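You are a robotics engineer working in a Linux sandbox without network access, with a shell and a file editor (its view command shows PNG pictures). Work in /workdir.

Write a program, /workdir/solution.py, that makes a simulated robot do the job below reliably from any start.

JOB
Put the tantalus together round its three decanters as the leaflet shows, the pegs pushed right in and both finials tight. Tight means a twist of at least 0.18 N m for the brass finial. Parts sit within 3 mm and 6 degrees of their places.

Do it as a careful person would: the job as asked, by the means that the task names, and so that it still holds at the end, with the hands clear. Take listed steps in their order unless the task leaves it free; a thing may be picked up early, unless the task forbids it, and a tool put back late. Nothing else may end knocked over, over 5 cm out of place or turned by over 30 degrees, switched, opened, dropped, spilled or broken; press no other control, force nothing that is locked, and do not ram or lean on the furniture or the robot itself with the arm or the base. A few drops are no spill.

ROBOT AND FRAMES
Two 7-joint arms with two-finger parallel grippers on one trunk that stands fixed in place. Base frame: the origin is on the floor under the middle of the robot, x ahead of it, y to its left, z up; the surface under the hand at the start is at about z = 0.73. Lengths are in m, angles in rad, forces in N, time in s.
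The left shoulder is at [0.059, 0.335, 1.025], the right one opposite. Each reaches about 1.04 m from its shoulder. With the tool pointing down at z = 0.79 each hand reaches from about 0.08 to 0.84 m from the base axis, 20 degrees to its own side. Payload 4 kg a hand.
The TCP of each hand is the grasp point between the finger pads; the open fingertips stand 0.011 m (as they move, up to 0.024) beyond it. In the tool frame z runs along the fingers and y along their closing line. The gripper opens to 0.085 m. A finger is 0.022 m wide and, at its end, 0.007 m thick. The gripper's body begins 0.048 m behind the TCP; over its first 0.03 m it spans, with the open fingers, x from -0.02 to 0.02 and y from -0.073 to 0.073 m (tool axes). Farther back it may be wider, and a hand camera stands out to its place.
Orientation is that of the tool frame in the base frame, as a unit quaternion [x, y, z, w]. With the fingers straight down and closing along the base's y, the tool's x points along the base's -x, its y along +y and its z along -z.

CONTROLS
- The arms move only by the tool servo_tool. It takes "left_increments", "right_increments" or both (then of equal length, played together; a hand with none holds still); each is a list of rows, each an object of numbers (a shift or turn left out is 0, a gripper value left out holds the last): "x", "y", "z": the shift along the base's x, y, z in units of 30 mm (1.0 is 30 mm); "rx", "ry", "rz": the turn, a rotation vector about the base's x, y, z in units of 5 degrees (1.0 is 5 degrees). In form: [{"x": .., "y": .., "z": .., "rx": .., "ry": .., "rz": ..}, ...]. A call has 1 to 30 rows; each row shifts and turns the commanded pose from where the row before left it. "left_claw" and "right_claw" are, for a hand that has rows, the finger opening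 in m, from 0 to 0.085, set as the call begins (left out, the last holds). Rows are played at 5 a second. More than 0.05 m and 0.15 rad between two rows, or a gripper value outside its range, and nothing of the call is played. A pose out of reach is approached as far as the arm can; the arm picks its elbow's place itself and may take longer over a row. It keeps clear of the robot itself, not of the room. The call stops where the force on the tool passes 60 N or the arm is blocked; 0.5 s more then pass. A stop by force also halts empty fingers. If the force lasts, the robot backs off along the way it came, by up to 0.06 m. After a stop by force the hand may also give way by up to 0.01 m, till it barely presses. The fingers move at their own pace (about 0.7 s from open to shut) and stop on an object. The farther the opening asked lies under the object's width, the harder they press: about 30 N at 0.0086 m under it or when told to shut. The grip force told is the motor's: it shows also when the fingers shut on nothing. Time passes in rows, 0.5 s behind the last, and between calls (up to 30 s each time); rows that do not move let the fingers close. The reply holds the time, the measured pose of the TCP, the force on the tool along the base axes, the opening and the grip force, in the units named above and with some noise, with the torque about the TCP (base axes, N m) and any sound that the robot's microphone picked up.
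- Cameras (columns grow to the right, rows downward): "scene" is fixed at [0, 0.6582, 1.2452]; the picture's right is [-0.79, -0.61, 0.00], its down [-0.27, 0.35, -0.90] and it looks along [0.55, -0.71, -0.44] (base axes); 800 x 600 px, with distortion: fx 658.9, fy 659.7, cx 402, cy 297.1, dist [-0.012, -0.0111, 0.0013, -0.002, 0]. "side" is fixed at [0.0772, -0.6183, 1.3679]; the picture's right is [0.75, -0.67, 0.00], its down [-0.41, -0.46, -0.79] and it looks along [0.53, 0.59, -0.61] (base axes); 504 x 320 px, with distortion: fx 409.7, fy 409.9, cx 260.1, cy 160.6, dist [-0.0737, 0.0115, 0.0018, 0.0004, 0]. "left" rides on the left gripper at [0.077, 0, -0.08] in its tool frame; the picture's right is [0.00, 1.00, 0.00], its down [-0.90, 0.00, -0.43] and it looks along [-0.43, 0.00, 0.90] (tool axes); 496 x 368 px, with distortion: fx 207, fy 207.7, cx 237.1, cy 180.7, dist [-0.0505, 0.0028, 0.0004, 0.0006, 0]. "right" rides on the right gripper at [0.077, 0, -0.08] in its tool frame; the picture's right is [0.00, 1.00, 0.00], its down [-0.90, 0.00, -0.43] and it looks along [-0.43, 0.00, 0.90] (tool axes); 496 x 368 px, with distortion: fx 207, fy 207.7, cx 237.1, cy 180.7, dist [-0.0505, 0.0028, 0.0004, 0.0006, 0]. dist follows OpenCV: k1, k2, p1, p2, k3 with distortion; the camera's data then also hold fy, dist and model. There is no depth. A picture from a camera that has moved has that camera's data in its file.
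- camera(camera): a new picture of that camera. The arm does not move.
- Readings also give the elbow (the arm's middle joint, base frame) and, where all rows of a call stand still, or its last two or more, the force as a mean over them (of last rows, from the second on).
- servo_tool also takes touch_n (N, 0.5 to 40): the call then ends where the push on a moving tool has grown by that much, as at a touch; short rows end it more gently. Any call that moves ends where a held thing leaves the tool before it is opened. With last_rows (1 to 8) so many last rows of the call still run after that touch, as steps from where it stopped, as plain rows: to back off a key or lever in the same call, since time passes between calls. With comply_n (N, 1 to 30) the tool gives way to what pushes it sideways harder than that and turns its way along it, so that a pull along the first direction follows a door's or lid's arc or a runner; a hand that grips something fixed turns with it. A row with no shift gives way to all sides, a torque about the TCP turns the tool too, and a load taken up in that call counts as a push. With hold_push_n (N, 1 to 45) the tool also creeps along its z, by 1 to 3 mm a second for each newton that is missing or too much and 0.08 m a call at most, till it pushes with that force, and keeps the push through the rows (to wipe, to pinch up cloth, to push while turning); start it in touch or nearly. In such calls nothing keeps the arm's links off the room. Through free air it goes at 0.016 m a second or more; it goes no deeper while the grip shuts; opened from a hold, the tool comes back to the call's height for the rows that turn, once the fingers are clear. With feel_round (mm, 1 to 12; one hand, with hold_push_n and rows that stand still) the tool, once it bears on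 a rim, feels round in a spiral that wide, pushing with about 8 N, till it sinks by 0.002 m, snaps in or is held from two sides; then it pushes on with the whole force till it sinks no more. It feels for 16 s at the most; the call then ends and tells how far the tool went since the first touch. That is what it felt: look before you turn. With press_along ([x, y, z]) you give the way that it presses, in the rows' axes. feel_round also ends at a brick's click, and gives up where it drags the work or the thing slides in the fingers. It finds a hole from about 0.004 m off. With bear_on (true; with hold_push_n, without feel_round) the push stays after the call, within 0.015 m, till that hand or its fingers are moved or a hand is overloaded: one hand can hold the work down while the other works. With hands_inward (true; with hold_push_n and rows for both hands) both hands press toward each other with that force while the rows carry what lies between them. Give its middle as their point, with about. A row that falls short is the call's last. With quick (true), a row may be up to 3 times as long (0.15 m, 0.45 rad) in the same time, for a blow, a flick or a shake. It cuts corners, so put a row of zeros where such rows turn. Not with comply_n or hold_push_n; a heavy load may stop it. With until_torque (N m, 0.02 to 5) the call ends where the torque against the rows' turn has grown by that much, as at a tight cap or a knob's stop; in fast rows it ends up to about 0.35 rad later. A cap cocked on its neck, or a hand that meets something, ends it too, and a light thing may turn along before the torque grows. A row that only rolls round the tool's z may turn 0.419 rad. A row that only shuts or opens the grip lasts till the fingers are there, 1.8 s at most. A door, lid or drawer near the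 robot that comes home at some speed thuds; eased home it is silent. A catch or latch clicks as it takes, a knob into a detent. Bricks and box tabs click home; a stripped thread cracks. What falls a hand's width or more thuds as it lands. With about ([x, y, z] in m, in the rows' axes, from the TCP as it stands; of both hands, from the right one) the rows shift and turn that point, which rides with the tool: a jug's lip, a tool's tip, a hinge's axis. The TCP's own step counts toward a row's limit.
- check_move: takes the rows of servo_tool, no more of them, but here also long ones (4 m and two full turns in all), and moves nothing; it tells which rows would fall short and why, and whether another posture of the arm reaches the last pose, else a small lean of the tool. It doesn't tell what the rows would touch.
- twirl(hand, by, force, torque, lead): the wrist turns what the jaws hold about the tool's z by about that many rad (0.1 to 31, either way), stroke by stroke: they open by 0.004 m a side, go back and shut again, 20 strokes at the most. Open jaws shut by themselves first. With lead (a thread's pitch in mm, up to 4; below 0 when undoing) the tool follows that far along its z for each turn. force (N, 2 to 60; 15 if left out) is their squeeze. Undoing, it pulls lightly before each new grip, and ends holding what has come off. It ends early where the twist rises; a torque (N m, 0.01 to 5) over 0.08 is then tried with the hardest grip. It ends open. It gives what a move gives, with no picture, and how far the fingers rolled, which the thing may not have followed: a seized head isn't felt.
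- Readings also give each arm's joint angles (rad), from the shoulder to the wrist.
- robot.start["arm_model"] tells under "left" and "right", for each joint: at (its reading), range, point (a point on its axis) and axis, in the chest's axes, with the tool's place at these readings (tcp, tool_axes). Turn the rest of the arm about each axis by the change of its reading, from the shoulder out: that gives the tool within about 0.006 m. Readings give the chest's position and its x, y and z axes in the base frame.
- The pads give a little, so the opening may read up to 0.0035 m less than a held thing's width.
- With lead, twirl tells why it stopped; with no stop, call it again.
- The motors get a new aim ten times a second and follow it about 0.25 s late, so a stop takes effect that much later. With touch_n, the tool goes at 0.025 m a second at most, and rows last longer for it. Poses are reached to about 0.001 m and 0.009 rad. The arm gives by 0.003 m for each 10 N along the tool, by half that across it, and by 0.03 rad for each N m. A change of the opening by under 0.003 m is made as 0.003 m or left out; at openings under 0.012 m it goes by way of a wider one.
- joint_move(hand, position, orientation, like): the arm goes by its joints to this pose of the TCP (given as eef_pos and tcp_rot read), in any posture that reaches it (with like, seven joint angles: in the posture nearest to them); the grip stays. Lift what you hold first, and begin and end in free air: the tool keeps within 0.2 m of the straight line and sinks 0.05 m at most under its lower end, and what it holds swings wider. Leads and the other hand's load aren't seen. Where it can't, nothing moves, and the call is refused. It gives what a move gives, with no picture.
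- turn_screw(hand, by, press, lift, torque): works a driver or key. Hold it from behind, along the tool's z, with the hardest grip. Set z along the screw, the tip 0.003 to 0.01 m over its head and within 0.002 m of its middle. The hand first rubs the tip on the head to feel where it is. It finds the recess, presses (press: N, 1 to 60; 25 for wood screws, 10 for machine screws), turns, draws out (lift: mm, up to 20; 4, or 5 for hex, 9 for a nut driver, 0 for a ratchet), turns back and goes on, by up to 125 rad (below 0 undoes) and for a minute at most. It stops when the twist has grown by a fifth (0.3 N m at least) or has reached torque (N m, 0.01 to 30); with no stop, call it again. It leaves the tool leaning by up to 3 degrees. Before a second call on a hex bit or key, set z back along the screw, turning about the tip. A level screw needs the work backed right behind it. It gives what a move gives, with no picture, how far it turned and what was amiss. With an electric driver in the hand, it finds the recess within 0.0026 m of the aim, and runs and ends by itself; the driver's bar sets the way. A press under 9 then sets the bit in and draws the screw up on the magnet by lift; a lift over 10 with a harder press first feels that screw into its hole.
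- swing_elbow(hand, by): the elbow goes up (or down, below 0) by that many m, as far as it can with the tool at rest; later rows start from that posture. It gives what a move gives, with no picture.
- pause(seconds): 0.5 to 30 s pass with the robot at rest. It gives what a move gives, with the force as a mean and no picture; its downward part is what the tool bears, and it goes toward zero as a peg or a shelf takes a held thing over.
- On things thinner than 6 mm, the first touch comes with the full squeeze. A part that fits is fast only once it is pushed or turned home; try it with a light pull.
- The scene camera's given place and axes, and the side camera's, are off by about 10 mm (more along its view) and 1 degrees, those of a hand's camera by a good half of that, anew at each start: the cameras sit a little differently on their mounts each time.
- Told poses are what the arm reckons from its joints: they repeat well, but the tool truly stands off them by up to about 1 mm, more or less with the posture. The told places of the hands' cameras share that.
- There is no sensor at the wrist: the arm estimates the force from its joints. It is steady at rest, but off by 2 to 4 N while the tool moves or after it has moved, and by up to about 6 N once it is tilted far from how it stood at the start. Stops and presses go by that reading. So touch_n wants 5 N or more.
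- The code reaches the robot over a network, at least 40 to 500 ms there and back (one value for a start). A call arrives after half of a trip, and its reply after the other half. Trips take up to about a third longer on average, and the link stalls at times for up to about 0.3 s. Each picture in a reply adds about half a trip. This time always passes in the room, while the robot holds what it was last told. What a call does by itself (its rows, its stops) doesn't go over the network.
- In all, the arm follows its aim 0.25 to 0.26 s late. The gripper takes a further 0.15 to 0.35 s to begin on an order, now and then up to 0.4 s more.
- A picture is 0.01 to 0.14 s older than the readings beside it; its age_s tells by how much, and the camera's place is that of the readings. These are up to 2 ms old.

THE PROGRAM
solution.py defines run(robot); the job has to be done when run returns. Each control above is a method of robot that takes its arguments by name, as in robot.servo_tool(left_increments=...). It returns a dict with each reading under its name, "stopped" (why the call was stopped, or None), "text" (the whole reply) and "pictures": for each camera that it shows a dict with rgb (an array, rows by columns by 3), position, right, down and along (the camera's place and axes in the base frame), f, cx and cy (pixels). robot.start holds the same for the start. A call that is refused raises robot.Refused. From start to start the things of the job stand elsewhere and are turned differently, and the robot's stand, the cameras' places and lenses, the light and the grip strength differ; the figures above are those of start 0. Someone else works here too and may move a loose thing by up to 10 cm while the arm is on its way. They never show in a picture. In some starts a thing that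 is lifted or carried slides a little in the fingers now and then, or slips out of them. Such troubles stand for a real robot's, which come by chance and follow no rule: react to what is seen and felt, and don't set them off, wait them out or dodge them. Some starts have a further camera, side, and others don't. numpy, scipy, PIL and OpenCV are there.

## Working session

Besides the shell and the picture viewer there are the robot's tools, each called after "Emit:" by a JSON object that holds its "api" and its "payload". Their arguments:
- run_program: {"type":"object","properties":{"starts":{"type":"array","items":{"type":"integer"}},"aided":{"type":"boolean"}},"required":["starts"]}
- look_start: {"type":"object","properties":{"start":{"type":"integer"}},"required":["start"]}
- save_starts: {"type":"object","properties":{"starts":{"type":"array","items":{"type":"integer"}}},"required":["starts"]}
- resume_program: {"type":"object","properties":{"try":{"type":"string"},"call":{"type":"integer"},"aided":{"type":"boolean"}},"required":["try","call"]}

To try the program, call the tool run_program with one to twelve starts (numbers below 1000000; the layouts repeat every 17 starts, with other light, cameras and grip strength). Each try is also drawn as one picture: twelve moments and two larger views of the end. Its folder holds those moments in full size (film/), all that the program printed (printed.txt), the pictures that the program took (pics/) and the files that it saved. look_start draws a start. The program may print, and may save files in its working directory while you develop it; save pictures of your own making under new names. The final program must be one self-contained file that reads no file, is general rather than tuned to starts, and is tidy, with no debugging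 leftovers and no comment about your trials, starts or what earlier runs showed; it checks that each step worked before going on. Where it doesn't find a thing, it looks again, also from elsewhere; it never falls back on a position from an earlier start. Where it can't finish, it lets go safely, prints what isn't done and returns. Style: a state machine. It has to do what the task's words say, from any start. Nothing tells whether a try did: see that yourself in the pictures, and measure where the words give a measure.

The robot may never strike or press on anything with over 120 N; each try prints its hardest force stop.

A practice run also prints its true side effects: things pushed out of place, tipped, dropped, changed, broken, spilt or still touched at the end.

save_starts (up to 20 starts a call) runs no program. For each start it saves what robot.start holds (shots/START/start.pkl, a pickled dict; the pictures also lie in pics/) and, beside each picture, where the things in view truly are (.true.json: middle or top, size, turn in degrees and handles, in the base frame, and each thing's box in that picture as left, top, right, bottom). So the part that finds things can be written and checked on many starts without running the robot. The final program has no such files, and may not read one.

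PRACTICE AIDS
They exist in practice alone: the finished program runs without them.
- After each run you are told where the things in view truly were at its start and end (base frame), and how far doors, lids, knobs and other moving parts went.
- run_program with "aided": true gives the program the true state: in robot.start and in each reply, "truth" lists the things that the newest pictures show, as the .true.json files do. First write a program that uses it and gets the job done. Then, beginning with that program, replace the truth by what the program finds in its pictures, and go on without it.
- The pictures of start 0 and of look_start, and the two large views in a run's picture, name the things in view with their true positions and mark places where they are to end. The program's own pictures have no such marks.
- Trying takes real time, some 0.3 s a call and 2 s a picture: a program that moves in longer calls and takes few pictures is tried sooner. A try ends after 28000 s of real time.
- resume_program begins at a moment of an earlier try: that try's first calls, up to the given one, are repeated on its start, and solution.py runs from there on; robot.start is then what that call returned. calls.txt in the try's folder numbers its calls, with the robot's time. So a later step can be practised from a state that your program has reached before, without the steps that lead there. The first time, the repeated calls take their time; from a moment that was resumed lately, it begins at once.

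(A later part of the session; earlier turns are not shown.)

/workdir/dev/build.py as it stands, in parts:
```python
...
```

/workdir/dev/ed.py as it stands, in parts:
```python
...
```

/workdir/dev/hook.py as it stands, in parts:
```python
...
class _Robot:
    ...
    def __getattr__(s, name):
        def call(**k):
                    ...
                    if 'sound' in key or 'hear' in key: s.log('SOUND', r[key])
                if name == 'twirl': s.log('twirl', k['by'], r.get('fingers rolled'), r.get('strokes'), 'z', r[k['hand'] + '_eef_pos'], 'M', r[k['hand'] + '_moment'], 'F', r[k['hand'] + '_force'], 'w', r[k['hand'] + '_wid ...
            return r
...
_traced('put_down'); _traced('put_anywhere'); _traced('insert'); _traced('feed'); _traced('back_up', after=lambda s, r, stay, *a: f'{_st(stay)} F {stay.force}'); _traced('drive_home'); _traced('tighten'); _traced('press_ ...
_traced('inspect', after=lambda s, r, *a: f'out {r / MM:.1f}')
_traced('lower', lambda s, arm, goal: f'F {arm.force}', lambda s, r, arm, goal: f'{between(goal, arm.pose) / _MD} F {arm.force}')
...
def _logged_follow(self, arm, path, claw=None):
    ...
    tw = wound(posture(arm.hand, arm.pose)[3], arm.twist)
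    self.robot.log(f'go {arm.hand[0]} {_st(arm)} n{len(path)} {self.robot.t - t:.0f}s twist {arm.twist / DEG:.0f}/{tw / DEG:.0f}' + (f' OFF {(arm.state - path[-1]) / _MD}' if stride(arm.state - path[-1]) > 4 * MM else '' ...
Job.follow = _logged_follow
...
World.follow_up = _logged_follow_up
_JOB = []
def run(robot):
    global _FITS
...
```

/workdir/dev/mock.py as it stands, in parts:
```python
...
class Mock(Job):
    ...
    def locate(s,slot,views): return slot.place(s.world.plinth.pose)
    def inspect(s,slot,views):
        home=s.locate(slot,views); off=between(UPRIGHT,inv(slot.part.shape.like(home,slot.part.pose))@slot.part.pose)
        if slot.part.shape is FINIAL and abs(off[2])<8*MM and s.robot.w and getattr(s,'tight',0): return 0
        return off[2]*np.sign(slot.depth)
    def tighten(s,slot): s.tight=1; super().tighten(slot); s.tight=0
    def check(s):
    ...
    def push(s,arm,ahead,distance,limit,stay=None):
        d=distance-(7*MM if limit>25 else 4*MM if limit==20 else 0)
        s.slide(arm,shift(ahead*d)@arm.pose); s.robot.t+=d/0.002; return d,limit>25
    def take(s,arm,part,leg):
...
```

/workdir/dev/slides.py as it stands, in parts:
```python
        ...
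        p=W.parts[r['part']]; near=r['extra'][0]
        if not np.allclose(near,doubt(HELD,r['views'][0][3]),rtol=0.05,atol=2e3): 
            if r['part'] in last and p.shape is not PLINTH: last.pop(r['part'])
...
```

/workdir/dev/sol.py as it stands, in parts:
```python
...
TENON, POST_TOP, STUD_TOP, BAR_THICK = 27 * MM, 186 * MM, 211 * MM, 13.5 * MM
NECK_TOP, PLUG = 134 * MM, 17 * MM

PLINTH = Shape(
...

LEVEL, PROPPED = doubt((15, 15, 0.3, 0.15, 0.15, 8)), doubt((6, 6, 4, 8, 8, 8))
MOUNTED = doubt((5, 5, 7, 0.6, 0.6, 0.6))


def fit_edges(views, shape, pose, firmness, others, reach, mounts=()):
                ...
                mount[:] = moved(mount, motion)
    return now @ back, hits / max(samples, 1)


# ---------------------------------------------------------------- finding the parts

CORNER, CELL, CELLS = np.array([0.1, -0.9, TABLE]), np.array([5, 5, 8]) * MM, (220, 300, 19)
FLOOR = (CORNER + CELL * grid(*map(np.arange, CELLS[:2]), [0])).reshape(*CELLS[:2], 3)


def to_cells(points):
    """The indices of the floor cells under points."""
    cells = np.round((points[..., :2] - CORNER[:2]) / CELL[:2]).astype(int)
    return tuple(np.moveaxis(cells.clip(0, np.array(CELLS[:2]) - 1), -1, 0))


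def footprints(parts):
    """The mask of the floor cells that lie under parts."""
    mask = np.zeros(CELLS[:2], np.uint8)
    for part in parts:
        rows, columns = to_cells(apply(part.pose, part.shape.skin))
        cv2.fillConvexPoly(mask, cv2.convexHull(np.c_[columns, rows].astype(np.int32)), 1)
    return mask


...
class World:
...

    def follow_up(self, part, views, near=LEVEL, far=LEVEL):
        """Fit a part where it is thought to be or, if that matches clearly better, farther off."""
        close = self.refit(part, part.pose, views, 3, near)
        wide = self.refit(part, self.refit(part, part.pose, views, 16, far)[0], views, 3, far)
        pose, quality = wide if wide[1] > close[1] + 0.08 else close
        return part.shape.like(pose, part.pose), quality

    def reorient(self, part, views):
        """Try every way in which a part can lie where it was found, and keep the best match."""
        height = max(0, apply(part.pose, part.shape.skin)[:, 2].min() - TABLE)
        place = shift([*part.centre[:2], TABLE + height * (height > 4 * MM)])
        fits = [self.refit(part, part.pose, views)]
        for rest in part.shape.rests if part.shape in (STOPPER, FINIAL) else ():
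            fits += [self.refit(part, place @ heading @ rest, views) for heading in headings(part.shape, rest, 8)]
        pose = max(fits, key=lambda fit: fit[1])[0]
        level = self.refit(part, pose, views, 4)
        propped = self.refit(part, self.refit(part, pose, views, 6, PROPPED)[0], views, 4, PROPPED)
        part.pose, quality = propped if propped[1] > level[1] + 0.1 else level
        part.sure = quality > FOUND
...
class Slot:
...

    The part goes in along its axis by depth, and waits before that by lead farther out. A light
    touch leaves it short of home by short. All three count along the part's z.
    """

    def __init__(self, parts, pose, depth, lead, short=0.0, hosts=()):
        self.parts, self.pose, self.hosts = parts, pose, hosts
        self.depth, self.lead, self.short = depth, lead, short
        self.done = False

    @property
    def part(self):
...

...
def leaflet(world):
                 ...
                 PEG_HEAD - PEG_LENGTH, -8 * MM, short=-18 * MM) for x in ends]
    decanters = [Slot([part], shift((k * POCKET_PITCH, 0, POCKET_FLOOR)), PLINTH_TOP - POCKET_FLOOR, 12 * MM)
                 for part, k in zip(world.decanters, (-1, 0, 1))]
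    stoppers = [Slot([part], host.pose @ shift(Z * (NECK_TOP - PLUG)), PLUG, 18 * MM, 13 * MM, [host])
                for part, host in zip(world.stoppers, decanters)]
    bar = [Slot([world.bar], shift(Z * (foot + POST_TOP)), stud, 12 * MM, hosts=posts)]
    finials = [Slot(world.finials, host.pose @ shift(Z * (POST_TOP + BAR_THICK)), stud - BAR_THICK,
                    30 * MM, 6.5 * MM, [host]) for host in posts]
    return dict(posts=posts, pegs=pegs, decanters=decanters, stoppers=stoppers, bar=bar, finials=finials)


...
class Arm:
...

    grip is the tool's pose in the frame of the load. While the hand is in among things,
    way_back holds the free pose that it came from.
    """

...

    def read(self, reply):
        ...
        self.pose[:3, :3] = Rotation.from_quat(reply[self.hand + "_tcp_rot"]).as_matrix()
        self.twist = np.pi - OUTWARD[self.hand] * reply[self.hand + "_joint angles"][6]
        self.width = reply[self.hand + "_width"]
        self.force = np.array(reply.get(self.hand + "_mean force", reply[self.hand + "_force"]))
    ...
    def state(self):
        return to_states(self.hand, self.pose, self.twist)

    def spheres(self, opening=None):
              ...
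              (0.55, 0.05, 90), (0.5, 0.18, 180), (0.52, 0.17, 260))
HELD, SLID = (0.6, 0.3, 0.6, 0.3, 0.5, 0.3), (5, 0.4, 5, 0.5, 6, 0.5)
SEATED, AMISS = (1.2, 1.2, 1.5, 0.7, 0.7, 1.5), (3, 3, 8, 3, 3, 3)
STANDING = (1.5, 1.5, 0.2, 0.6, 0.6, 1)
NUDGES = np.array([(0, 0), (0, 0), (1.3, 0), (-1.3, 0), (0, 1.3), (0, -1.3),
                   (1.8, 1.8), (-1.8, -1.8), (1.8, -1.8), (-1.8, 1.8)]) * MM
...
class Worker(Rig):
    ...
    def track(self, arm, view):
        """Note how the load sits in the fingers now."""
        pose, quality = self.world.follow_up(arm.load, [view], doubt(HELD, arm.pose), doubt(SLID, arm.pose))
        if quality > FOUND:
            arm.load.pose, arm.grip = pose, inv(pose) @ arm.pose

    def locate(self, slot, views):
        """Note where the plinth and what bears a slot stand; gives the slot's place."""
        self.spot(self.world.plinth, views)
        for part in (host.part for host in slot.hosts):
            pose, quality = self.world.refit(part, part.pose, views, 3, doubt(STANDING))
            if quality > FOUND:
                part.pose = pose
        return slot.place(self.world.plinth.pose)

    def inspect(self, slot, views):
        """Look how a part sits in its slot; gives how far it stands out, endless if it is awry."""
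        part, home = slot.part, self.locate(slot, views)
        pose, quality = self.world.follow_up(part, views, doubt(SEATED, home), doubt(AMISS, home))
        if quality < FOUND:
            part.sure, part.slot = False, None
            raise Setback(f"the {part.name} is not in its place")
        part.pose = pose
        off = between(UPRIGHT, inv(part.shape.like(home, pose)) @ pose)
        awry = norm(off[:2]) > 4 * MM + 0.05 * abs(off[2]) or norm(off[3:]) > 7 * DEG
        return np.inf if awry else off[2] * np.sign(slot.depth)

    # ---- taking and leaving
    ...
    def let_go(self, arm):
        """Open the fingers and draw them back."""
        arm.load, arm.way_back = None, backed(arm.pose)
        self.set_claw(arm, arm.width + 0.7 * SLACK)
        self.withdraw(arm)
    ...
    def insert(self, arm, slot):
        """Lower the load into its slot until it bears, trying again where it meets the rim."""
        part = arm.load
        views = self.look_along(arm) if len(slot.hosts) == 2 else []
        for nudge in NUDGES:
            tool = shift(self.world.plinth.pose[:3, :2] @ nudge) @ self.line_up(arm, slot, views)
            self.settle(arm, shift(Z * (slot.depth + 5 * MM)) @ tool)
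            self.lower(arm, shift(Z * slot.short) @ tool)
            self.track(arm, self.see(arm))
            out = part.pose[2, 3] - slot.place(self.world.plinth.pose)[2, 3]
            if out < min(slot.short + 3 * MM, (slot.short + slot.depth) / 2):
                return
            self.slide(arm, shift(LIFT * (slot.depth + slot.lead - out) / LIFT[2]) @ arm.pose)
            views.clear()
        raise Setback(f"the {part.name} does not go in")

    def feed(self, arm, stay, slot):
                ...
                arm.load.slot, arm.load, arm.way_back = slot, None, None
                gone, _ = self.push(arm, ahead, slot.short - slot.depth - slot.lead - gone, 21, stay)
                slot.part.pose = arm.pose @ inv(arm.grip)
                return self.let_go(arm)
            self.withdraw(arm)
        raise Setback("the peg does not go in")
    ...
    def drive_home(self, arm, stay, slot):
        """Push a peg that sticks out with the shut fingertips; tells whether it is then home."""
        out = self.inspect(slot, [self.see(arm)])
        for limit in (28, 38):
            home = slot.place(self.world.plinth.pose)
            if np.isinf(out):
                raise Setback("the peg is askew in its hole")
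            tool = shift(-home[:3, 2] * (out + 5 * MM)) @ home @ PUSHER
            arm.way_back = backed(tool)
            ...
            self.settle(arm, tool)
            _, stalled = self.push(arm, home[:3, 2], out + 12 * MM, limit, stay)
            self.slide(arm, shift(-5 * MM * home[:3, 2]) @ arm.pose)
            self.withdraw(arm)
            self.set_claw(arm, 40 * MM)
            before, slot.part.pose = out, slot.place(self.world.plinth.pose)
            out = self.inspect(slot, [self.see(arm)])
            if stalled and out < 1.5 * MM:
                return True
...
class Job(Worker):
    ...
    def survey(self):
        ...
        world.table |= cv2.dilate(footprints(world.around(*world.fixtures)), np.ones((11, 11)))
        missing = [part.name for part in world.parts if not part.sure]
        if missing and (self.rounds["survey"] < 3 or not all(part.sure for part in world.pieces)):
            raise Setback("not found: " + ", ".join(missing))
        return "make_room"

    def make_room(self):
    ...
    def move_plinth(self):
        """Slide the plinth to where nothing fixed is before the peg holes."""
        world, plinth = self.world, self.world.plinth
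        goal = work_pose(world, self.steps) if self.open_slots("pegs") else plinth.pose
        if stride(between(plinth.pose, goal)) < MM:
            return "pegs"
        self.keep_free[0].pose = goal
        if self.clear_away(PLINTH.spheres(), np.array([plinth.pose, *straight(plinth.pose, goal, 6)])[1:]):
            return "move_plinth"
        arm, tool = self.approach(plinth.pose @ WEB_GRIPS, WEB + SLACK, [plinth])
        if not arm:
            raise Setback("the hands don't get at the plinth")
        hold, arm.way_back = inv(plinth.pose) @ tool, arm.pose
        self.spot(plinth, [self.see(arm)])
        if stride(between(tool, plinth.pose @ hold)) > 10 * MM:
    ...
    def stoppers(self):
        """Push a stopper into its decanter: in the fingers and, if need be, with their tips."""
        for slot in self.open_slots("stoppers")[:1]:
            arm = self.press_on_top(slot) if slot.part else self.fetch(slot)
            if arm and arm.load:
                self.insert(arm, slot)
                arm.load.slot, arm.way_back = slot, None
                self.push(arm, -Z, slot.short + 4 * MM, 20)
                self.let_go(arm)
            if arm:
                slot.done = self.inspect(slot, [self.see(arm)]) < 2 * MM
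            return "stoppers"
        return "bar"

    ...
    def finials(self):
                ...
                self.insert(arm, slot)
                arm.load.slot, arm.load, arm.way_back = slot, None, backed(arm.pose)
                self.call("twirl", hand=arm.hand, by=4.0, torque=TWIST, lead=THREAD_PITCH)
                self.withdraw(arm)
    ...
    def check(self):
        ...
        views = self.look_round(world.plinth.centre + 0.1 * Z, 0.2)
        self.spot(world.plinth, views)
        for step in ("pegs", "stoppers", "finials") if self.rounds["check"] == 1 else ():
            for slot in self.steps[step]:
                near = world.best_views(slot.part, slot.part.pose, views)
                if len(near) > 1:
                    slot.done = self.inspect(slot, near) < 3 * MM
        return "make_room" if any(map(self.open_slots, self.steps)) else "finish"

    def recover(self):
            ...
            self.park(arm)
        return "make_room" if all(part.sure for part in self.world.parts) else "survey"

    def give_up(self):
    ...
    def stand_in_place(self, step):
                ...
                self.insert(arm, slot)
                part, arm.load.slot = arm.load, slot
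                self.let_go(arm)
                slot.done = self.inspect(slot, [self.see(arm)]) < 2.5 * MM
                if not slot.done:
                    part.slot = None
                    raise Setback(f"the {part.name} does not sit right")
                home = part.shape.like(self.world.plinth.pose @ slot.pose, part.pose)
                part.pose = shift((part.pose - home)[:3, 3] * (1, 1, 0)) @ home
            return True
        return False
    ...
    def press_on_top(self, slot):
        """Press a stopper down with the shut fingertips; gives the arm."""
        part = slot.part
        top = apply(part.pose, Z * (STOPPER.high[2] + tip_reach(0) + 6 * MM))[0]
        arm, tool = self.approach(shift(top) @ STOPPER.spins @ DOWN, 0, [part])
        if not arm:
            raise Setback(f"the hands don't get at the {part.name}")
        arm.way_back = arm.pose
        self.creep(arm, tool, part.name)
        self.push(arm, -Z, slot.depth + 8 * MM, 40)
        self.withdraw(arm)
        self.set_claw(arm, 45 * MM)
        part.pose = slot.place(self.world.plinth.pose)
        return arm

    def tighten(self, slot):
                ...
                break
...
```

```bash
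cd /workdir/dev && cat > e1.py <<'EOF'
from ed import sub
# ---- vision: mouth
sub('''NECK_TOP, PLUG = 134 * MM, 17 * MM
''','''NECK_TOP, PLUG = 134 * MM, 17 * MM
''')
sub('''    return now @ back, hits / max(samples, 1)
''','''    return now @ back, hits / max(samples, 1)


def fit_mouth(views, pose, others):
    """Shift a standing decanter so that the even, dark ring of its mouth matches the views.

    Gives the pose and how well it matches, up to 1; that is None where no view shows the ring.
    """
    moves = grid(*[np.arange(-4.5, 4.6, 0.25) * MM] * 2, [0])
    radii = np.array([9.7, 11.6, 13.2, 15.1]) * MM
    rings, scores = hoops(pose, [NECK_TOP] * 4, radii, 32).reshape(4, 32, 3), []
    for view in views:
        seen = view.shows(rings[1], view.project(rings[1]), others)
        if seen.sum() >= 10:
            light = np.log(view.light + 0.01)
            shades = [view.sample(light, view.project(ring[seen] + moves[:, None])) for ring in rings]
            unlike = norm(shades - np.median(shades[1], axis=1)[:, None], axis=-1).clip(max=0.5)
            scores.append((1, -1, -1, 1) @ unlike.mean(-1))
    if not scores:
        return pose, None
    score = np.mean(scores, axis=0) - 0.04 * (norm(moves, axis=1) / (4 * MM)) ** 2
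    return shift(moves[score.argmax()]) @ pose, score.max()
''')
sub('''    def follow_up(self, part, views, near=LEVEL, far=LEVEL):
        """Fit a part where it is thought to be or, if that matches clearly better, farther off."""
        close = self.refit(part, part.pose, views, 3, near)
        wide = self.refit(part, self.refit(part, part.pose, views, 16, far)[0], views, 3, far)
        pose, quality = wide if wide[1] > close[1] + 0.08 else close
        return part.shape.like(pose, part.pose), quality
''','''    def follow_up(self, part, views, near=LEVEL, far=LEVEL):
        """Fit a part where it is thought to be or, if that matches clearly better, farther off.

        Cut glass shows so many edges that a free fit matches it almost anywhere.
        """
        close = self.refit(part, part.pose, views, 3, near)
        wide = self.refit(part, self.refit(part, part.pose, views, 16, far)[0], views, 3, far)
        margin = 0.08 if far is LEVEL else 0.35 if part.colour in ORDER else 0.12
        pose, quality = wide if wide[1] > close[1] + margin else close
        return part.shape.like(pose, part.pose), quality

    def find_upright(self, part, pose, views):
        """Fit a post or a decanter that stands in the plinth; the match is None where it is hidden."""
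        if part.shape is DECANTER:
            return fit_mouth(views, pose, self.around(part))
        views = self.best_views(part, pose, views)
        return self.refit(part, pose, views, 4, STANDING) if views else (pose, None)
''')
sub('''LEVEL, PROPPED = doubt((15, 15, 0.3, 0.15, 0.15, 8)), doubt((6, 6, 4, 8, 8, 8))
MOUNTED = doubt((5, 5, 7, 0.6, 0.6, 0.6))
''','''LEVEL, PROPPED = doubt((15, 15, 0.3, 0.15, 0.15, 8)), doubt((6, 6, 4, 8, 8, 8))
STANDING, MOUNTED = doubt((2, 2, 0.2, 0.15, 0.15, 1)), doubt((5, 5, 7, 0.6, 0.6, 0.6))
''')
sub('''STANDING = (1.5, 1.5, 0.2, 0.6, 0.6, 1)
''','')
sub('''        """Note how the load sits in the fingers now."""
        pose, quality = self.world.follow_up(arm.load, [view], doubt(HELD, arm.pose), doubt(SLID, arm.pose))
        if quality > FOUND:
            arm.load.pose, arm.grip = pose, inv(pose) @ arm.pose
''','''        """Note how the load sits in the fingers now."""
        near = STILL if arm.load.colour in ORDER else HELD
        pose, quality = self.world.follow_up(arm.load, [view], doubt(near, arm.pose), doubt(SLID, arm.pose))
        if quality > FOUND:
            arm.load.pose, arm.grip = pose, inv(pose) @ arm.pose
''')
sub('''HELD, SLID = (0.6, 0.3, 0.6, 0.3, 0.5, 0.3), (5, 0.4, 5, 0.5, 6, 0.5)
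''','''STILL, HELD, SLID = (0.01,) * 6, (0.6, 0.3, 0.6, 0.3, 0.5, 0.3), (5, 0.4, 5, 0.5, 6, 0.5)
''')
sub('''        self.spot(self.world.plinth, views)
        for part in (host.part for host in slot.hosts):
            pose, quality = self.world.refit(part, part.pose, views, 3, doubt(STANDING))
            if quality > FOUND:
                part.pose = pose
        return slot.place(self.world.plinth.pose)
''','''        world, plinth = self.world, self.world.plinth
        if not slot.hosts and (near := world.best_views(plinth, plinth.pose, views)):
            self.spot(plinth, near)
        for host in slot.hosts:
            part = host.part
            pose, quality = world.find_upright(part, part.shape.like(plinth.pose @ host.pose, part.pose), views)
            if quality is not None and quality < FOUND:
                plinth.sure = False
                raise Setback(f"the {part.name} is not where it was")
            part.pose = part.pose if quality is None else pose
        return slot.place(plinth.pose)
''')
sub('''    def inspect(self, slot, views):
        """Look how a part sits in its slot; gives how far it stands out, endless if it is awry."""
        part, home = slot.part, self.locate(slot, views)
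        pose, quality = self.world.follow_up(part, views, doubt(SEATED, home), doubt(AMISS, home))
        if quality < FOUND:
            part.sure, part.slot = False, None
            raise Setback(f"the {part.name} is not in its place")
        part.pose = pose
        off = between(UPRIGHT, inv(part.shape.like(home, pose)) @ pose)
        awry = norm(off[:2]) > 4 * MM + 0.05 * abs(off[2]) or norm(off[3:]) > 7 * DEG
        return np.inf if awry else off[2] * np.sign(slot.depth)
''','''    def measure(self, slot, views):
        """How far a part stands out of its slot, by the views; endless if it is awry or gone."""
        part, home = slot.part, self.locate(slot, views)
        home = part.shape.like(home, part.pose)
        part.pose = home @ shift(Z * np.sign(slot.depth) * slot.out)
        pose, quality = self.world.follow_up(part, views, doubt(SEATED, home), doubt(AMISS, home))
        middle = shift(part.shape.middle)
        off = between(UPRIGHT, inv(home @ middle) @ pose @ middle)
        if quality < FOUND or norm(off[:2]) > 4 * MM + 0.05 * abs(off[2]) or norm(off[3:]) > 7 * DEG:
            return np.inf
        part.pose, slot.out = shift(home[:3, :3] @ off[:3]) @ home, off[2] * np.sign(slot.depth)
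        return slot.out

    def inspect(self, slot, arm):
        """Look how a part sits in its slot; gives how far it stands out."""
        part, out = slot.part, self.measure(slot, [self.see(arm)])
        if np.isinf(out):
            part.sure, part.slot = False, None
            raise Setback(f"the {part.name} is not in its place")
        return out
''')
sub('''    The part goes in along its axis by depth, and waits before that by lead farther out. A light
    touch leaves it short of home by short. All three count along the part's z.
    """

    def __init__(self, parts, pose, depth, lead, short=0.0, hosts=()):
        self.parts, self.pose, self.hosts = parts, pose, hosts
        self.depth, self.lead, self.short = depth, lead, short
        self.done = False
''','''    The part goes in along its axis by depth, and waits before that by lead farther out. A light
    touch leaves it short of home by short. All three count along the part's z. A part that
    stands out by more than within has met the rim; out is how far the one in the slot does.
    """

    def __init__(self, parts, pose, depth, lead, short=0.0, within=4 * MM, hosts=()):
        self.parts, self.pose, self.hosts = parts, pose, hosts
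        self.depth, self.lead, self.short, self.within = depth, lead, short, within
        self.out, self.done = 0.0, False
''')
sub('''    decanters = [Slot([part], shift((k * POCKET_PITCH, 0, POCKET_FLOOR)), PLINTH_TOP - POCKET_FLOOR, 12 * MM)
                 for part, k in zip(world.decanters, (-1, 0, 1))]
    stoppers = [Slot([part], host.pose @ shift(Z * (NECK_TOP - PLUG)), PLUG, 18 * MM, 13 * MM, [host])
                for part, host in zip(world.stoppers, decanters)]
''','''    decanters = [Slot([part], shift((k * POCKET_PITCH, 0, POCKET_FLOOR)), PLINTH_TOP - POCKET_FLOOR,
                      12 * MM, within=9 * MM) for part, k in zip(world.decanters, (-1, 0, 1))]
    stoppers = [Slot([part], host.pose @ shift(Z * (NECK_TOP - PLUG)), PLUG, 20 * MM, 13 * MM, 13 * MM, [host])
                for part, host in zip(world.stoppers, decanters)]
''')
sub('''                    30 * MM, 6.5 * MM, [host]) for host in posts]''','''                    30 * MM, 6.5 * MM, 9 * MM, [host]) for host in posts]''')
sub('''        """Lower the load into its slot until it bears, trying again where it meets the rim."""
        part = arm.load
''','''        """Lower the load into its slot until it bears, trying again where it meets the rim."""
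        part, plinth = arm.load, self.world.plinth
''')
sub('''            tool = shift(self.world.plinth.pose[:3, :2] @ nudge) @ self.line_up(arm, slot, views)
            self.settle(arm, shift(Z * (slot.depth + 5 * MM)) @ tool)
            self.lower(arm, shift(Z * slot.short) @ tool)
            self.track(arm, self.see(arm))
            out = part.pose[2, 3] - slot.place(self.world.plinth.pose)[2, 3]
            if out < min(slot.short + 3 * MM, (slot.short + slot.depth) / 2):
                return
            self.slide(arm, shift(LIFT * (slot.depth + slot.lead - out) / LIFT[2]) @ arm.pose)
            views.clear()
        raise Setback(f"the {part.name} does not go in")
''','''            tool = shift(plinth.pose[:3, :2] @ nudge) @ self.line_up(arm, slot, views)
            self.settle(arm, shift(Z * (slot.depth + 8 * MM)) @ tool)
            self.lower(arm, shift(Z * slot.short) @ tool)
            if part.shape is STOPPER:
                self.push(arm, -Z, arm.pose[2, 3] - tool[2, 3] + 7 * MM, 20)
            self.track(arm, self.see(arm))
            slot.out = part.pose[2, 3] - slot.place(plinth.pose)[2, 3]
            if slot.out < -5 * MM:
                break
            if slot.out < slot.within:
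                part.slot, arm.way_back = slot, None
                return
            self.slide(arm, shift(Z * (slot.depth + slot.lead - slot.out)) @ arm.pose)
            del views[2 * (len(slot.hosts) == 2):]
        plinth.sure = False
        raise Setback(f"the {part.name} does not go in")
''')
sub('''                gone, _ = self.push(arm, ahead, slot.short - slot.depth - slot.lead - gone, 21, stay)
                slot.part.pose = arm.pose @ inv(arm.grip)
                return self.let_go(arm)
''','''                gone += self.push(arm, ahead, slot.short - slot.depth - slot.lead - gone, 21, stay)[0]
                slot.out = -slot.depth - slot.lead - gone
                slot.part.pose = home @ shift(-Z * slot.out)
                return self.let_go(arm)
''')
sub('''        out = self.inspect(slot, [self.see(arm)])
        for limit in (28, 38):
            home = slot.place(self.world.plinth.pose)
            if np.isinf(out):
                raise Setback("the peg is askew in its hole")
''','''        out = self.inspect(slot, arm)
        for limit in (28, 38):
            home = slot.place(self.world.plinth.pose)
''')
sub('''            _, stalled = self.push(arm, home[:3, 2], out + 12 * MM, limit, stay)
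''','''            gone, stalled = self.push(arm, home[:3, 2], out + 12 * MM, limit, stay)
''')
sub('''            before, slot.part.pose = out, slot.place(self.world.plinth.pose)
            out = self.inspect(slot, [self.see(arm)])
''','''            slot.out = max(0, out + 5 * MM - gone)
            out = self.inspect(slot, arm)
''')
# ---- job
sub('''        """Push a stopper into its decanter: in the fingers and, if need be, with their tips."""
        for slot in self.open_slots("stoppers")[:1]:
            arm = self.press_on_top(slot) if slot.part else self.fetch(slot)
            if arm and arm.load:
                self.insert(arm, slot)
                arm.load.slot, arm.way_back = slot, None
                self.push(arm, -Z, slot.short + 4 * MM, 20)
                self.let_go(arm)
            if arm:
                slot.done = self.inspect(slot, [self.see(arm)]) < 2 * MM
            return "stoppers"
''','''        """Push a stopper into its decanter: in the fingers and then, if need be, with their tips."""
        for slot in self.open_slots("stoppers")[:1]:
            if slot.part:
                self.press_on_top(slot)
            elif arm := self.fetch(slot):
                self.insert(arm, slot)
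                self.let_go(arm)
                self.inspect(slot, arm)
            return "stoppers"
''')
sub('''                arm.load.slot, arm.load, arm.way_back = slot, None, backed(arm.pose)
                self.call("twirl"''','''                arm.load, arm.way_back = None, backed(arm.pose)
                self.call("twirl"''')
sub('''        self.spot(world.plinth, views)
        for step in ("pegs", "stoppers", "finials") if self.rounds["check"] == 1 else ():
            for slot in self.steps[step]:
                near = world.best_views(slot.part, slot.part.pose, views)
                if len(near) > 1:
                    slot.done = self.inspect(slot, near) < 3 * MM
''','''        for step in ("pegs", "finials") if self.rounds["check"] == 1 else ():
            for slot in self.steps[step]:
                near = world.best_views(slot.part, slot.part.pose, views)
                slot.done = len(near) < 2 or not 3 * MM < self.measure(slot, near) < np.inf
''')
sub('''                part, arm.load.slot = arm.load, slot
                self.let_go(arm)
                slot.done = self.inspect(slot, [self.see(arm)]) < 2.5 * MM
                if not slot.done:
                    part.slot = None
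                    raise Setback(f"the {part.name} does not sit right")
                home = part.shape.like(self.world.plinth.pose @ slot.pose, part.pose)
                part.pose = shift((part.pose - home)[:3, 3] * (1, 1, 0)) @ home
''','''                part, slot.out = arm.load, 0
                self.let_go(arm)
                slot.done = self.inspect(slot, arm) < 4 * MM
                if not slot.done:
                    part.slot = None
                    raise Setback(f"the {part.name} does not sit right")
                part.pose[2, 3] -= slot.out
''')
sub('''        """Press a stopper down with the shut fingertips; gives the arm."""
        part = slot.part
        top = apply(part.pose, Z * (STOPPER.high[2] + tip_reach(0) + 6 * MM))[0]
        arm, tool = self.approach(shift(top) @ STOPPER.spins @ DOWN, 0, [part])
        if not arm:
            raise Setback(f"the hands don't get at the {part.name}")
        arm.way_back = arm.pose
        self.creep(arm, tool, part.name)
        self.push(arm, -Z, slot.depth + 8 * MM, 40)
        self.withdraw(arm)
        self.set_claw(arm, 45 * MM)
        part.pose = slot.place(self.world.plinth.pose)
        return arm
''','''        """Press a stopper down with the shut fingertips, until these feel it to be home."""
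        part, home = slot.part, slot.place(self.world.plinth.pose)
        top = apply(home, Z * (STOPPER.high[2] + tip_reach(0)))[0]
        arm, tool = self.approach(shift(top + Z * (slot.out + 6 * MM)) @ STOPPER.spins @ DOWN, 0, [part])
        if not arm:
            raise Setback(f"the hands don't get at the {part.name}")
        arm.way_back = arm.pose
        self.slide(arm, tool, 5 * MM, touch_n=7)
        for limit in (22, 34, 48):
            _, stalled = self.push(arm, -Z, arm.pose[2, 3] - top[2] + 6 * MM, limit)
            slot.out = arm.pose[2, 3] - top[2]
            if slot.out < 1.5 * MM:
                break
        self.withdraw(arm)
        if not stalled:
            part.sure, part.slot = False, None
            raise Setback(f"the {part.name} is not in its place")
        part.pose, slot.done = shift(Z * slot.out) @ home, slot.out < 3 * MM
        if not slot.done:
            raise Setback(f"the {part.name} does not go right down")
''')
sub('''        if self.inspect(slot, [self.see(arm)]) > slot.depth - 2 * MM:''','''        if self.inspect(slot, arm) > slot.depth - 2 * MM:''')
sub('''        part.pose = shift(Z * (arm.pose[2, 3] - tool[2, 3])) @ part.pose
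        self.let_go(arm)
        slot.done = self.inspect(slot, [self.see(arm)]) < 2 * MM and "torque asked" in (stopped or "")
''','''        slot.out = max(0, slot.out + arm.pose[2, 3] - tool[2, 3])
        self.let_go(arm)
        slot.done = self.inspect(slot, arm) < 2 * MM and "torque asked" in (stopped or "")
''')
sub('''        missing = [part.name for part in world.parts if not part.sure]
        if missing and (self.rounds["survey"] < 3 or not all(part.sure for part in world.pieces)):
            raise Setback("not found: " + ", ".join(missing))
        return "make_room"
''','''        if missing := [part.name for part in world.pieces if not part.sure]:
            raise Setback("not found: " + ", ".join(missing))
        return "make_room" if all(part.sure for part in world.fixtures) or self.rounds["survey"] > 2 else "survey"
''')
sub('''        return "make_room" if all(part.sure for part in self.world.parts) else "survey"
''','''        return "make_room" if all(part.sure for part in (self.world.plinth, *self.world.pieces)) else "survey"
''')
# ---- folded wrist
sub('''        self.twist = np.pi - OUTWARD[self.hand] * reply[self.hand + "_joint angles"][6]
''','''        joints = reply[self.hand + "_joint angles"]
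        self.twist, self.folded = np.pi - OUTWARD[self.hand] * joints[6], joints[5] < 0
''')
sub('''        return to_states(self.hand, self.pose, self.twist)
''','''        return to_states(self.hand, self.pose, None if self.folded else self.twist)
''')
sub('''    grip is the tool's pose in the frame of the load. While the hand is in among things,
    way_back holds the free pose that it came from.
''','''    grip is the tool's pose in the frame of the load. While the hand is in among things,
    way_back holds the free pose that it came from. A folded wrist is bent the other way round.
''')
EOF
python3 e1.py && grep -n "go l \[ 299\|go l \[ 300\|go r \[ 299" ../runs/019_start0/log.txt | head -5; python3 - <<'EOF'
import pickle
for n in (0,9,14,15,16):
    s=pickle.load(open(f'/workdir/shots/{n}/start.pkl','rb')); print(n,s['left_joint angles'],s['right_joint angles'],s['left_eef_pos'],s['right_eef_pos'])
s=pickle.load(open(f'/workdir/shots/0/start.pkl','rb')); print(s['arm_model'])
EOF
```

```text
9:  22     28   go l [ 300  420 1050    0    0   70] n2 6s twist 53/69
121: 205    310   go l [ 299  420 1050    0    0   70] n3 7s twist 47/68
141: 244    371   go r [ 299 -421 1050    0    0  290] n2 5s twist 269/292
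157: 286    427    go r [ 299 -421 1051    0    0  290] n2 11s twist 314/292
185: 300    448   go l [ 300  421 1051    0    0   70] n2 8s twist 66/69
0 [-0.11, 0.274, -0.677, 1.513, 0.173, 1.415, 2.567] [-0.009, 0.367, -0.714, 1.429, 0.239, 1.433, 2.438] [0.4254, 0.1739, 1.0739] [0.4403, -0.1316, 1.0681]
9 [0.326, 0.374, 0.642, 1.555, -0.229, 1.292, -2.794] [0.335, 0.401, -0.36, 1.321, 0.14, 1.443, 2.456] [0.4965, 0.3831, 1.0173] [0.4526, -0.0792, 1.0643]
14 [0.536, 0.478, 0.915, 1.47, -0.38, 1.379, -2.745] [0.19, 0.632, -0.52, 1.229, 0.305, 1.356, 2.452] [0.5219, 0.3486, 1.0244] [0.5357, -0.0888, 0.9915]
15 [0.197, 0.349, -0.457, 1.363, 0.152, 1.463, 2.496] [0.532, 0.452, 0.942, 1.477, -0.368, 1.398, -2.717] [0.4455, 0.1147, 1.0794] [0.5113, -0.3624, 1.0354]
16 [-0.607, 0.105, 0.133, 1.723, -0.012, 1.316, -2.398] [-0.45, 0.545, -1.072, 1.52, 0.485, 1.365, 2.482] [0.3219, 0.5609, 1.0544] [0.4887, -0.2374, 1.0166]
{'left': {'at': [-0.1103, 0.27349, -0.67754, 1.51285, 0.17209, 1.41581, 2.56651], 'range': [[-3.05433, 3.05433], [-2.19911, 2.19911], [-3.05433, 3.05433], [0.03491, 2.53073], [-3.05433, 3.05433], [-2.04204, 2.04204], [-3.05433, 3.05433]], 'point': [[0.06, 0.33, -0.1284], [0.0594, 0.3353, 0.0], [0.1152, 0.3479, 0.2026], [0.1684, 0.3488, 0.4062], [0.3379, 0.2314, 0.3751], [0.4256, 0.1743, 0.3587], [0.4254, 0.1741, 0.1913]], 'axis': [[0.0, 0.0, -1.0], [-0.1101, 0.9939, 0.0], [0.2685, 0.0297, 0.9628], [0.5141, 0.8409, -0.1693], [0.8288, -0.5378, -0.1544], [0.5443, 0.8389, -0.0001], [-0.0002, -0.0001, -1.0]], 'slides': [False, False, False, False, False, False, False], 'tcp': [0.4254, 0.1741, 0.0492], 'tool_axes': [[-1.0, 0.0005, 0.0002], [0.0005, 1.0, -0.0001], [-0.0002, -0.0001, -1.0]]}, 'right': {'at': [-0.0096, 0.36687, -0.71419, 1.42908, 0.23894, 1.43344, 2.43788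], 'range': [[-3.05433, 3.05433], [-2.19911, 2.19911], [-3.05433, 3.05433], [0.03491, 2.53073], [-3.05433, 3.05433], [-2.04204, 2.04204], [-3.05433, 3.05433]], 'point': [[0.06, -0.33, -0.1284], [0.0599, -0.3354, 0.0], [0.1353, -0.3425, 0.1964], [0.2069, -0.3383, 0.3943], [0.3605, -0.1998, 0.3673], [0.4404, -0.1318, 0.3529], [0.4403, -0.1315, 0.1854]], 'axis': [[0.0, 0.0, 1.0], [0.0096, 1.0, 0.0], [-0.3586, 0.0034, -0.9335], [-0.6042, 0.7614, 0.2349], [-0.7551, -0.6412, 0.1364], [-0.6472, 0.7623, 0.0004], [-0.0002, -0.0007, 1.0]], 'slides': [False, False, False, False, False, False, False], 'tcp': [0.4403, -0.1314, 0.0434], 'tool_axes': [[-1.0, -0.0003, -0.0002], [-0.0003, 1.0, 0.0007], [0.0002, 0.0007, -1.0]]}}
```

```bash
cd /workdir/dev && cat > e2.py <<'EOF'
from ed import sub
sub('''        """Take an arm out of the other's way."""
        parked = tool_at(arm.hand, 0.3, 0.42, 1.05, 70)
        if stride(between(arm.pose, parked)) < 20 * MM or self.try_travel(arm, parked):
            return
        for heading in (180, 100, 260):
            if self.try_travel(arm, tool_at(arm.hand, 0.42, 0.25, 1.08, heading)):
                break
        else:
            self.creep(arm, shift(LIFT) @ backed(arm.pose, 10 * MM), "free air")
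        self.travel(arm, parked)
''','''        """Take an arm out of the other's way; one that is wound up gets its usual posture back."""
        parked, high = (tool_at(arm.hand, x, 0.42, z, 70) for x, z in ((0.3, 1.05), (0.36, 1.12)))
        if not arm.folded and (stride(between(arm.pose, parked)) < 20 * MM or self.try_travel(arm, parked)):
            return
        for _ in range(6):
            if arm.pose[2, 3] > 1.09 or any(self.try_travel(arm, tool_at(arm.hand, 0.42, 0.3, 1.1, heading))
                                            for heading in (180, 100, 260, 40, 320)):
                self.call("joint_move", hand=arm.hand, position=high[:3, 3].tolist(), like=USUAL_JOINTS,
                          orientation=Rotation.from_matrix(high[:3, :3]).as_quat().tolist())
                break
            self.creep(arm, shift(LIFT) @ backed(arm.pose, 10 * MM), "free air")
        self.travel(arm, parked)

    def get_ready(self, arm):
        """Leave the table to one arm."""
        self.park(self.other(arm))
        if arm.folded:
            self.park(arm)
''')
sub('''[:8]:
            self.park(self.other(arm))
''','''[:8]:
            self.get_ready(arm)
''')
sub('''elsewhere."""
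        self.park(self.other(arm))
''','''elsewhere."""
        self.get_ready(arm)
''')
sub('''            self.park(self.other(arm))
            part.tried''','''            self.get_ready(arm)
            part.tried''')
sub('''STILL, HELD, SLID =''','''USUAL_JOINTS = [0.0, 0.2, 0.0, 1.5, 0.0, 1.4, 2.1]
STILL, HELD, SLID =''')
EOF
python3 e2.py
python3 - <<'EOF'
s=open('hook.py').read()
s=s.replace("""twist {arm.twist / DEG:.0f}/{tw / DEG:.0f}'""","""twist {arm.twist / DEG:.0f}/{tw / DEG:.0f} bend {posture(arm.hand, arm.pose)[2]:.2f} q {self.robot.last[arm.hand + "_joint angles"]}'""")
s=s.replace("_traced('inspect', after","_traced('measure', after")
s=s.replace("_JOB = []\n","""_find_upright = World.find_upright
def _logged_find_upright(self, part, prior, views):
    pose, q = _find_upright(self, part, prior, views); R = _JOB[0].robot
    _record('upright', part, prior, pose, q, views, self, (None, None))
    R.log(f"host {part.name} q {q and round(float(q), 2)} x{len(views)} d {between(prior, pose) / _MD}", _err(R, part, pose))
    return pose, q
World.find_upright = _logged_find_upright
_JOB = []
""")
s=s.replace("if name == 'twirl':","if name == 'joint_move': s.log('JOINT_MOVE', r[k['hand'] + '_joint angles'])\n                if name == 'twirl':")
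open('hook.py','w').write(s)
s=open('slides.py').read()
s=s.replace("if not np.allclose(near,doubt(HELD,r['views'][0][3]),rtol=0.05,atol=2e3): ","if near is None: continue\n        if not np.allclose(r['extra'][1],doubt(SLID,r['views'][0][3]),rtol=0.05,atol=2e3): ")
open('slides.py','w').write(s)
s=open('mock.py').read()
s=s.replace("[0]*6+[","[1]*6+[")
s=s.replace("""    def inspect(s,slot,views):
        home=s.locate(slot,views); off=between(UPRIGHT,inv(slot.part.shape.like(home,slot.part.pose))@slot.part.pose)
        if slot.part.shape is FINIAL and abs(off[2])<8*MM and s.robot.w and getattr(s,'tight',0): return 0
        return off[2]*np.sign(slot.depth)
""","""    def measure(s,slot,views):
        if slot.part.shape is FINIAL and getattr(s,'tight',0): slot.out=0
        slot.part.pose=s.locate(slot,views)@shift(Z*np.sign(slot.depth)*slot.out)
        return slot.out
""")
s=s.replace("d=distance-(7*MM if limit>25 else 4*MM if limit==20 else 0)","d=distance-(7*MM if limit>25 or limit==20 else 6*MM if limit==22 else 0)").replace("return d,limit>25","return d,limit>21")
open('mock.py','w').write(s)
EOF
cat > t23.py <<'EOF'
from t17 import *
from rv import records
R=records('019_start7'); mock.T0=time.time(); m=Mock(7,True)
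for r in R:
    if r['n'] in (140,146,160,200): print(r['n'])
r=[r for r in R if r['n']>150][0]
print(r['n'])
for p,(pose,sure) in zip(m.world.parts,r['world']): p.pose,p.sure=pose,sure
print(m.world.bar.pose.round(3)); show(m)
EOF
grep -n "SETBACK\|bar" ../runs/019_start7/log.txt | cut -c1-150 | head -40; python3 t23.py
```

```text
34:      bar True [702.2 -29.8 757.7] err [ 1.2 -0.8  0. ] tilt 0/0 yaw 79.1/-101.0
49:  71    125   take bar right [702. -33. 789.   0.  20. 259.] -> [ 520. -588.  789.    0.   20.  270.] stop
51:  74    130    fit bar q 0.14 x1 d [-2.   2.3  0.   0.   0.   1.1] err [29.1 59.5  0. ] tilt 0/0 yaw 80.2/-101.0
52:  74    130   SETBACK the bar is not where it was
80:      bar True [671.1 -88.4 757.7] err [ 0.1 -1.4  0. ] tilt 0/0 yaw 78.5/-101.0
94: 132    218   take bar right [671. -88. 790.   0.   0. 259.] -> [ 490. -540.  790.    0.    0.  300.] stop
96: 135    222    fit bar q 0.68 x1 d [-0.3 -0.2  0.   0.   0.   0.4] err [-0.2 -1.7  0. ] tilt 0/0 yaw 78.9/-101.0
97: 137    226    fit bar q 0.60 x1 d [ 0.2 -0.7  0.   0.   0.  -0.2] err [ 0.  -2.3  0. ] tilt 0/0 yaw 78.7/-101.0
101: 146    242    fit bar held q 0.67 x1 d [-0.4  0.3  0.1  0.2  0.2  0.1] err [ 0.2 -2.4  0.3] tilt 0/0 yaw 120.2/-60.0
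104: 156    257    fit bar q 0.72 x1 d [-0.3  0.2  0.   0.   0.   0.2] err [-0.7 -1.8  0. ] tilt 0/0 yaw 120.0/-60.0
164: 274    432   SETBACK the post does not sit right
173: 286    454   SETBACK the post has been moved
248: 403    636   SETBACK the peg is askew in its hole
253: 409    646   SETBACK there is no clear path for the left hand
258: 414    650   SETBACK there is no clear path for the left hand
263: 419    654   SETBACK there is no clear path for the left hand
268: 424    658   SETBACK there is no clear path for the left hand
273: 429    663   SETBACK there is no clear path for the left hand
278: 434    667   SETBACK there is no clear path for the left hand
283: 439    671   SETBACK there is no clear path for the left hand
288: 444    675   SETBACK there is no clear path for the left hand
294: 449    680    SETBACK there is no clear path for the left hand
146
160
156
[[-0.5  -0.87  0.    0.49]
 [ 0.87 -0.5   0.   -0.54]
 [ 0.    0.    1.    0.73]
 [ 0.    0.    0.    1.  ]]
```

```bash
cd /workdir/dev && grep -n "SETBACK\|take bar\|bar True\|bar False" ../runs/019_start0/log.txt | cut -c1-150 | tail -22; cat > t23.py <<'EOF'
from t17 import *
from rv import records
R=records('019_start0'); mock.T0=time.time(); m=Mock(0,True)
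r=R[-1]
print(r['n'])
for p,(pose,sure) in zip(m.world.parts,r['world']): p.pose,p.sure=pose,True
w=m.world
for step in ('posts','pegs','decanters','stoppers'):
    for slot in m.steps[step]:
        part=min(slot.parts,key=lambda p:norm(p.centre-(w.plinth.pose@slot.pose)[:3,3])); part.slot=slot; slot.done=True
w.bar.pose=shift((0.521,-0.206,TABLE))@turn(Z*float(sys.argv[1])*DEG)@BAR.rests[1]
print(w.bar.pose.round(3)); show(m)
for k in range(6):
    try:
        if m.bar()!='bar': break
    except Setback as e: print(e)
EOF
tail -60 ../runs/019_start0/log.txt | grep -n "bar" | head -5
```

```text
34:      bar True [678.3 -30.2 757.7] err [-0.7  0.8  0. ] tilt 0/0 yaw 90.2/-90.0
49:  71    111   take bar right [676. -30. 789.  15.  -0. 270.] -> [ 476. -388.  789.   15.   -0.  150.] stop
139: 240    361   SETBACK the red decanter slipped out of the fingers
168:      bar True [ 474.6 -390.2  757.7] err [-0.4  0.8  0. ] tilt 0/0 yaw -30.4/150.0
511: 822   1138   SETBACK the blue stopper does not go in
612:1010   1352   SETBACK the green stopper does not go in
809:1326   1738   SETBACK the blue stopper does not go in
919:1474   1945   take bar right [ 475. -390.  790.    0.    0.  150.] -> [554.  -5. 983.   0.   0.  88.] 
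932:1500   1981   SETBACK the plinth is not where it was
961:      bar True [ 505.1 -375.2  757.7] err [0.1 0.8 0. ] tilt 0/0 yaw -120.0/60.0
981:1556   2057   take bar right [ 507. -377.  789.  -15.   -0.  240.] -> [552.  -5. 982. -15.  -0.  88.] 
994:1578   2091   SETBACK the plinth is not where it was
1023:      bar True [ 490.2 -359.7  757.7] err [0.2 0.3 0. ] tilt 0/0 yaw 179.9/0.0
1043:1633   2163   take bar right [ 494. -360.  789.   -0.  -20.  180.] -> [554.  -9. 982.  -0. -20.  88.] 
1049:1648   2185   SETBACK the bar slipped out of the fingers
1079:      bar True [ 521.1 -205.7  748.8] err [-0.3  1.4 -0.2] tilt 90/90
1099:1707   2273   SETBACK the hands don't get at the bar
1109:1711   2281   SETBACK the hands don't get at the bar
1118:1713   2284   SETBACK the hands don't get at the bar
1127:1715   2287   SETBACK the hands don't get at the bar
1136:1717   2290   SETBACK the hands don't get at the bar
1:      bar True [ 521.1 -205.7  748.8] err [-0.3  1.4 -0.2] tilt 90/90
21:1707   2273   SETBACK the hands don't get at the bar
31:1711   2281   SETBACK the hands don't get at the bar
40:1713   2284   SETBACK the hands don't get at the bar
49:1715   2287   SETBACK the hands don't get at the bar
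```

View /workdir/runs/019_start0/film.png

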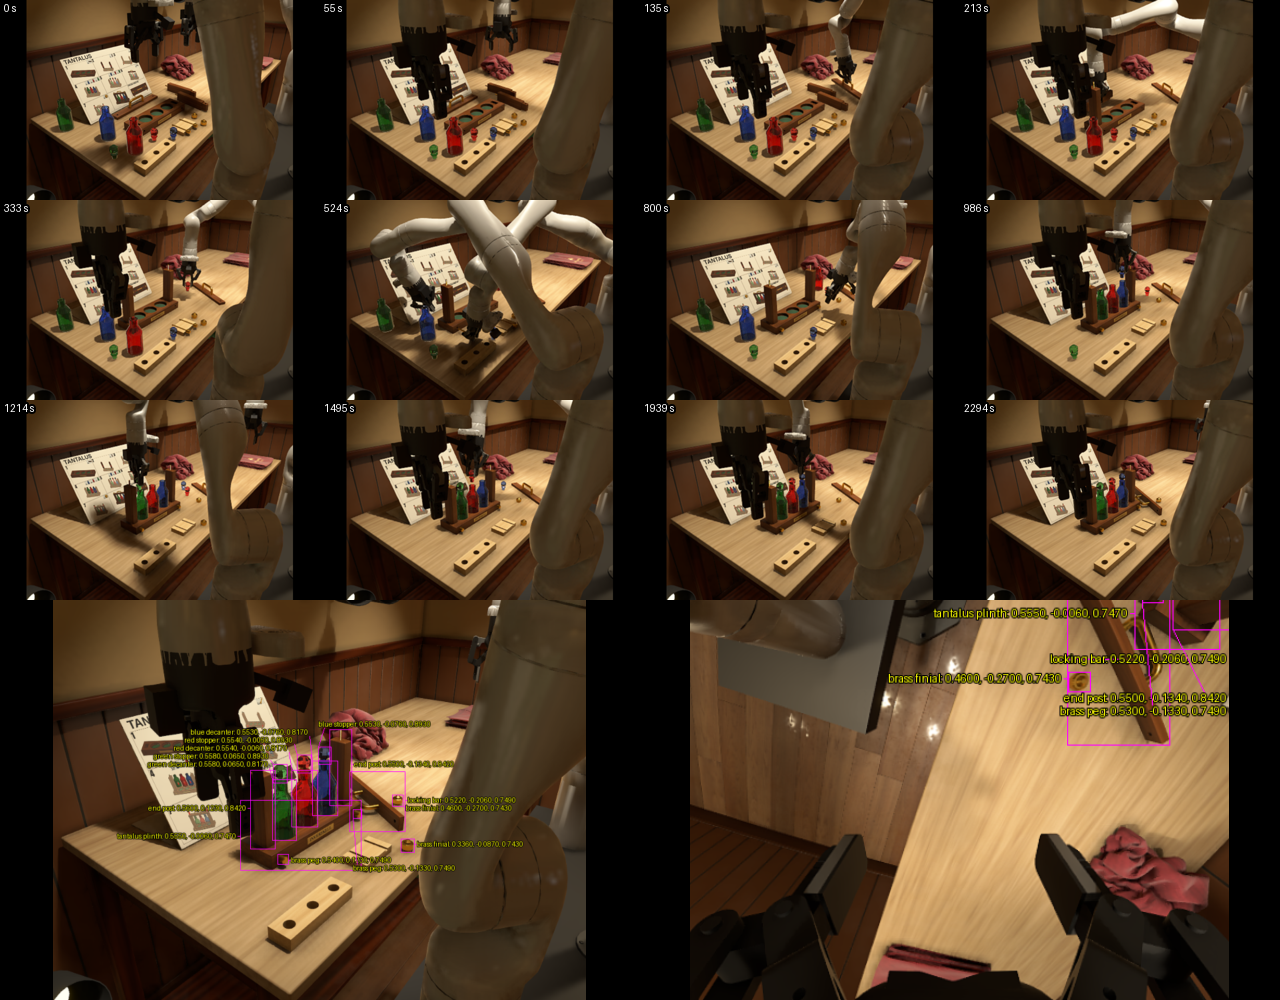

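```bash
cd /workdir/dev && cat > e3.py <<'EOF'
from ed import sub
sub('''def holds(shape, height, width, tilts, backs, rolls=(0,), spin=0, cost=0):
    """Tool poses in a part's frame for gripping it at a height on its axis (mm, degrees).
''','''def holds(shape, height, width, tilts, backs, rolls=(0,), spin=0, aside=0, cost=0):
    """Tool poses in a part's frame for gripping it at a height on its axis, or aside (mm, degrees).
''')
sub('''shift(Z * height * MM) @ turn(X * roll * DEG)''','''shift((aside * MM, 0, height * MM)) @ turn(X * roll * DEG)''')
sub('''    BAR: holds(BAR, 49.7, 12, (0, 20), (10, 19), (0, 15, 28, 40, 55, 75, 95)),
''','''    BAR: (holds(BAR, 49.7, 12, (0, 20), (10, 19), (0, 15, 28, 40, 55, 75, 95))
          + [hold for aside in (0, 70, -70, 110, -110)
             for hold in holds(BAR, 6.75, 13.5, (0, 35), (14,), (90,), aside=aside, cost=abs(aside) / 50)]),
''')
EOF
python3 e3.py; cat > t23.py <<'EOF'
from t17 import *
from rv import records
R=records('019_start0'); mock.T0=time.time(); m=Mock(0,True)
r=R[-1]
for p,(pose,sure) in zip(m.world.parts,r['world']): p.pose,p.sure=pose,True
w=m.world
for step in ('posts','pegs','decanters','stoppers'):
    for slot in m.steps[step]:
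        part=min(slot.parts,key=lambda p:norm(p.centre-(w.plinth.pose@slot.pose)[:3,3])); part.slot=slot; slot.done=True
w.bar.pose=shift((0.521,-0.206,TABLE))@turn(Z*float(sys.argv[1])*DEG)@BAR.rests[1]
print(w.bar.pose.round(3),len(HOLDS[BAR])); show(m)
for k in range(6):
    try:
        if m.bar()!='bar': break
    except Setback as e: print(e)
EOF
OMP_NUM_THREADS=1 python3 t23.py 175
```

```text
[[-1.   -0.    0.09  0.52]
 [ 0.09 -0.    1.   -0.23]
 [ 0.    1.    0.    0.75]
 [ 0.    0.    0.    1.  ]] 102
  take bar right [ 519. -227.  763.    0.    0.  175.] -> [ 490. -471.  763.    0.    0.  180.] stop 4 1
  take bar right [ 490. -417.  764.  -35.   -0.  360.] -> [539.  -5. 984.  55.  -0. 268.]  32 1
```

```bash
cd /workdir/dev && OMP_NUM_THREADS=1 python3 mock.py 0 8 | cut -c1-200; cd .. && python3 dev/build.py hook
```

```text
The tantalus is together.
== 0: sim 920 s, calls 221, cpu 19, leeway 0.02 barR* posR posR* posR stoR* stoR* pegL pegL decL decL decL stoR stoR stoL barR finL finR {}
The tantalus is together.
== 8: sim 930 s, calls 217, cpu 17, leeway 0.20 barR* posR posR* posR stoR* stoR* pegL pegL decL decL decR stoR stoR stoR barR finL finR {}
```

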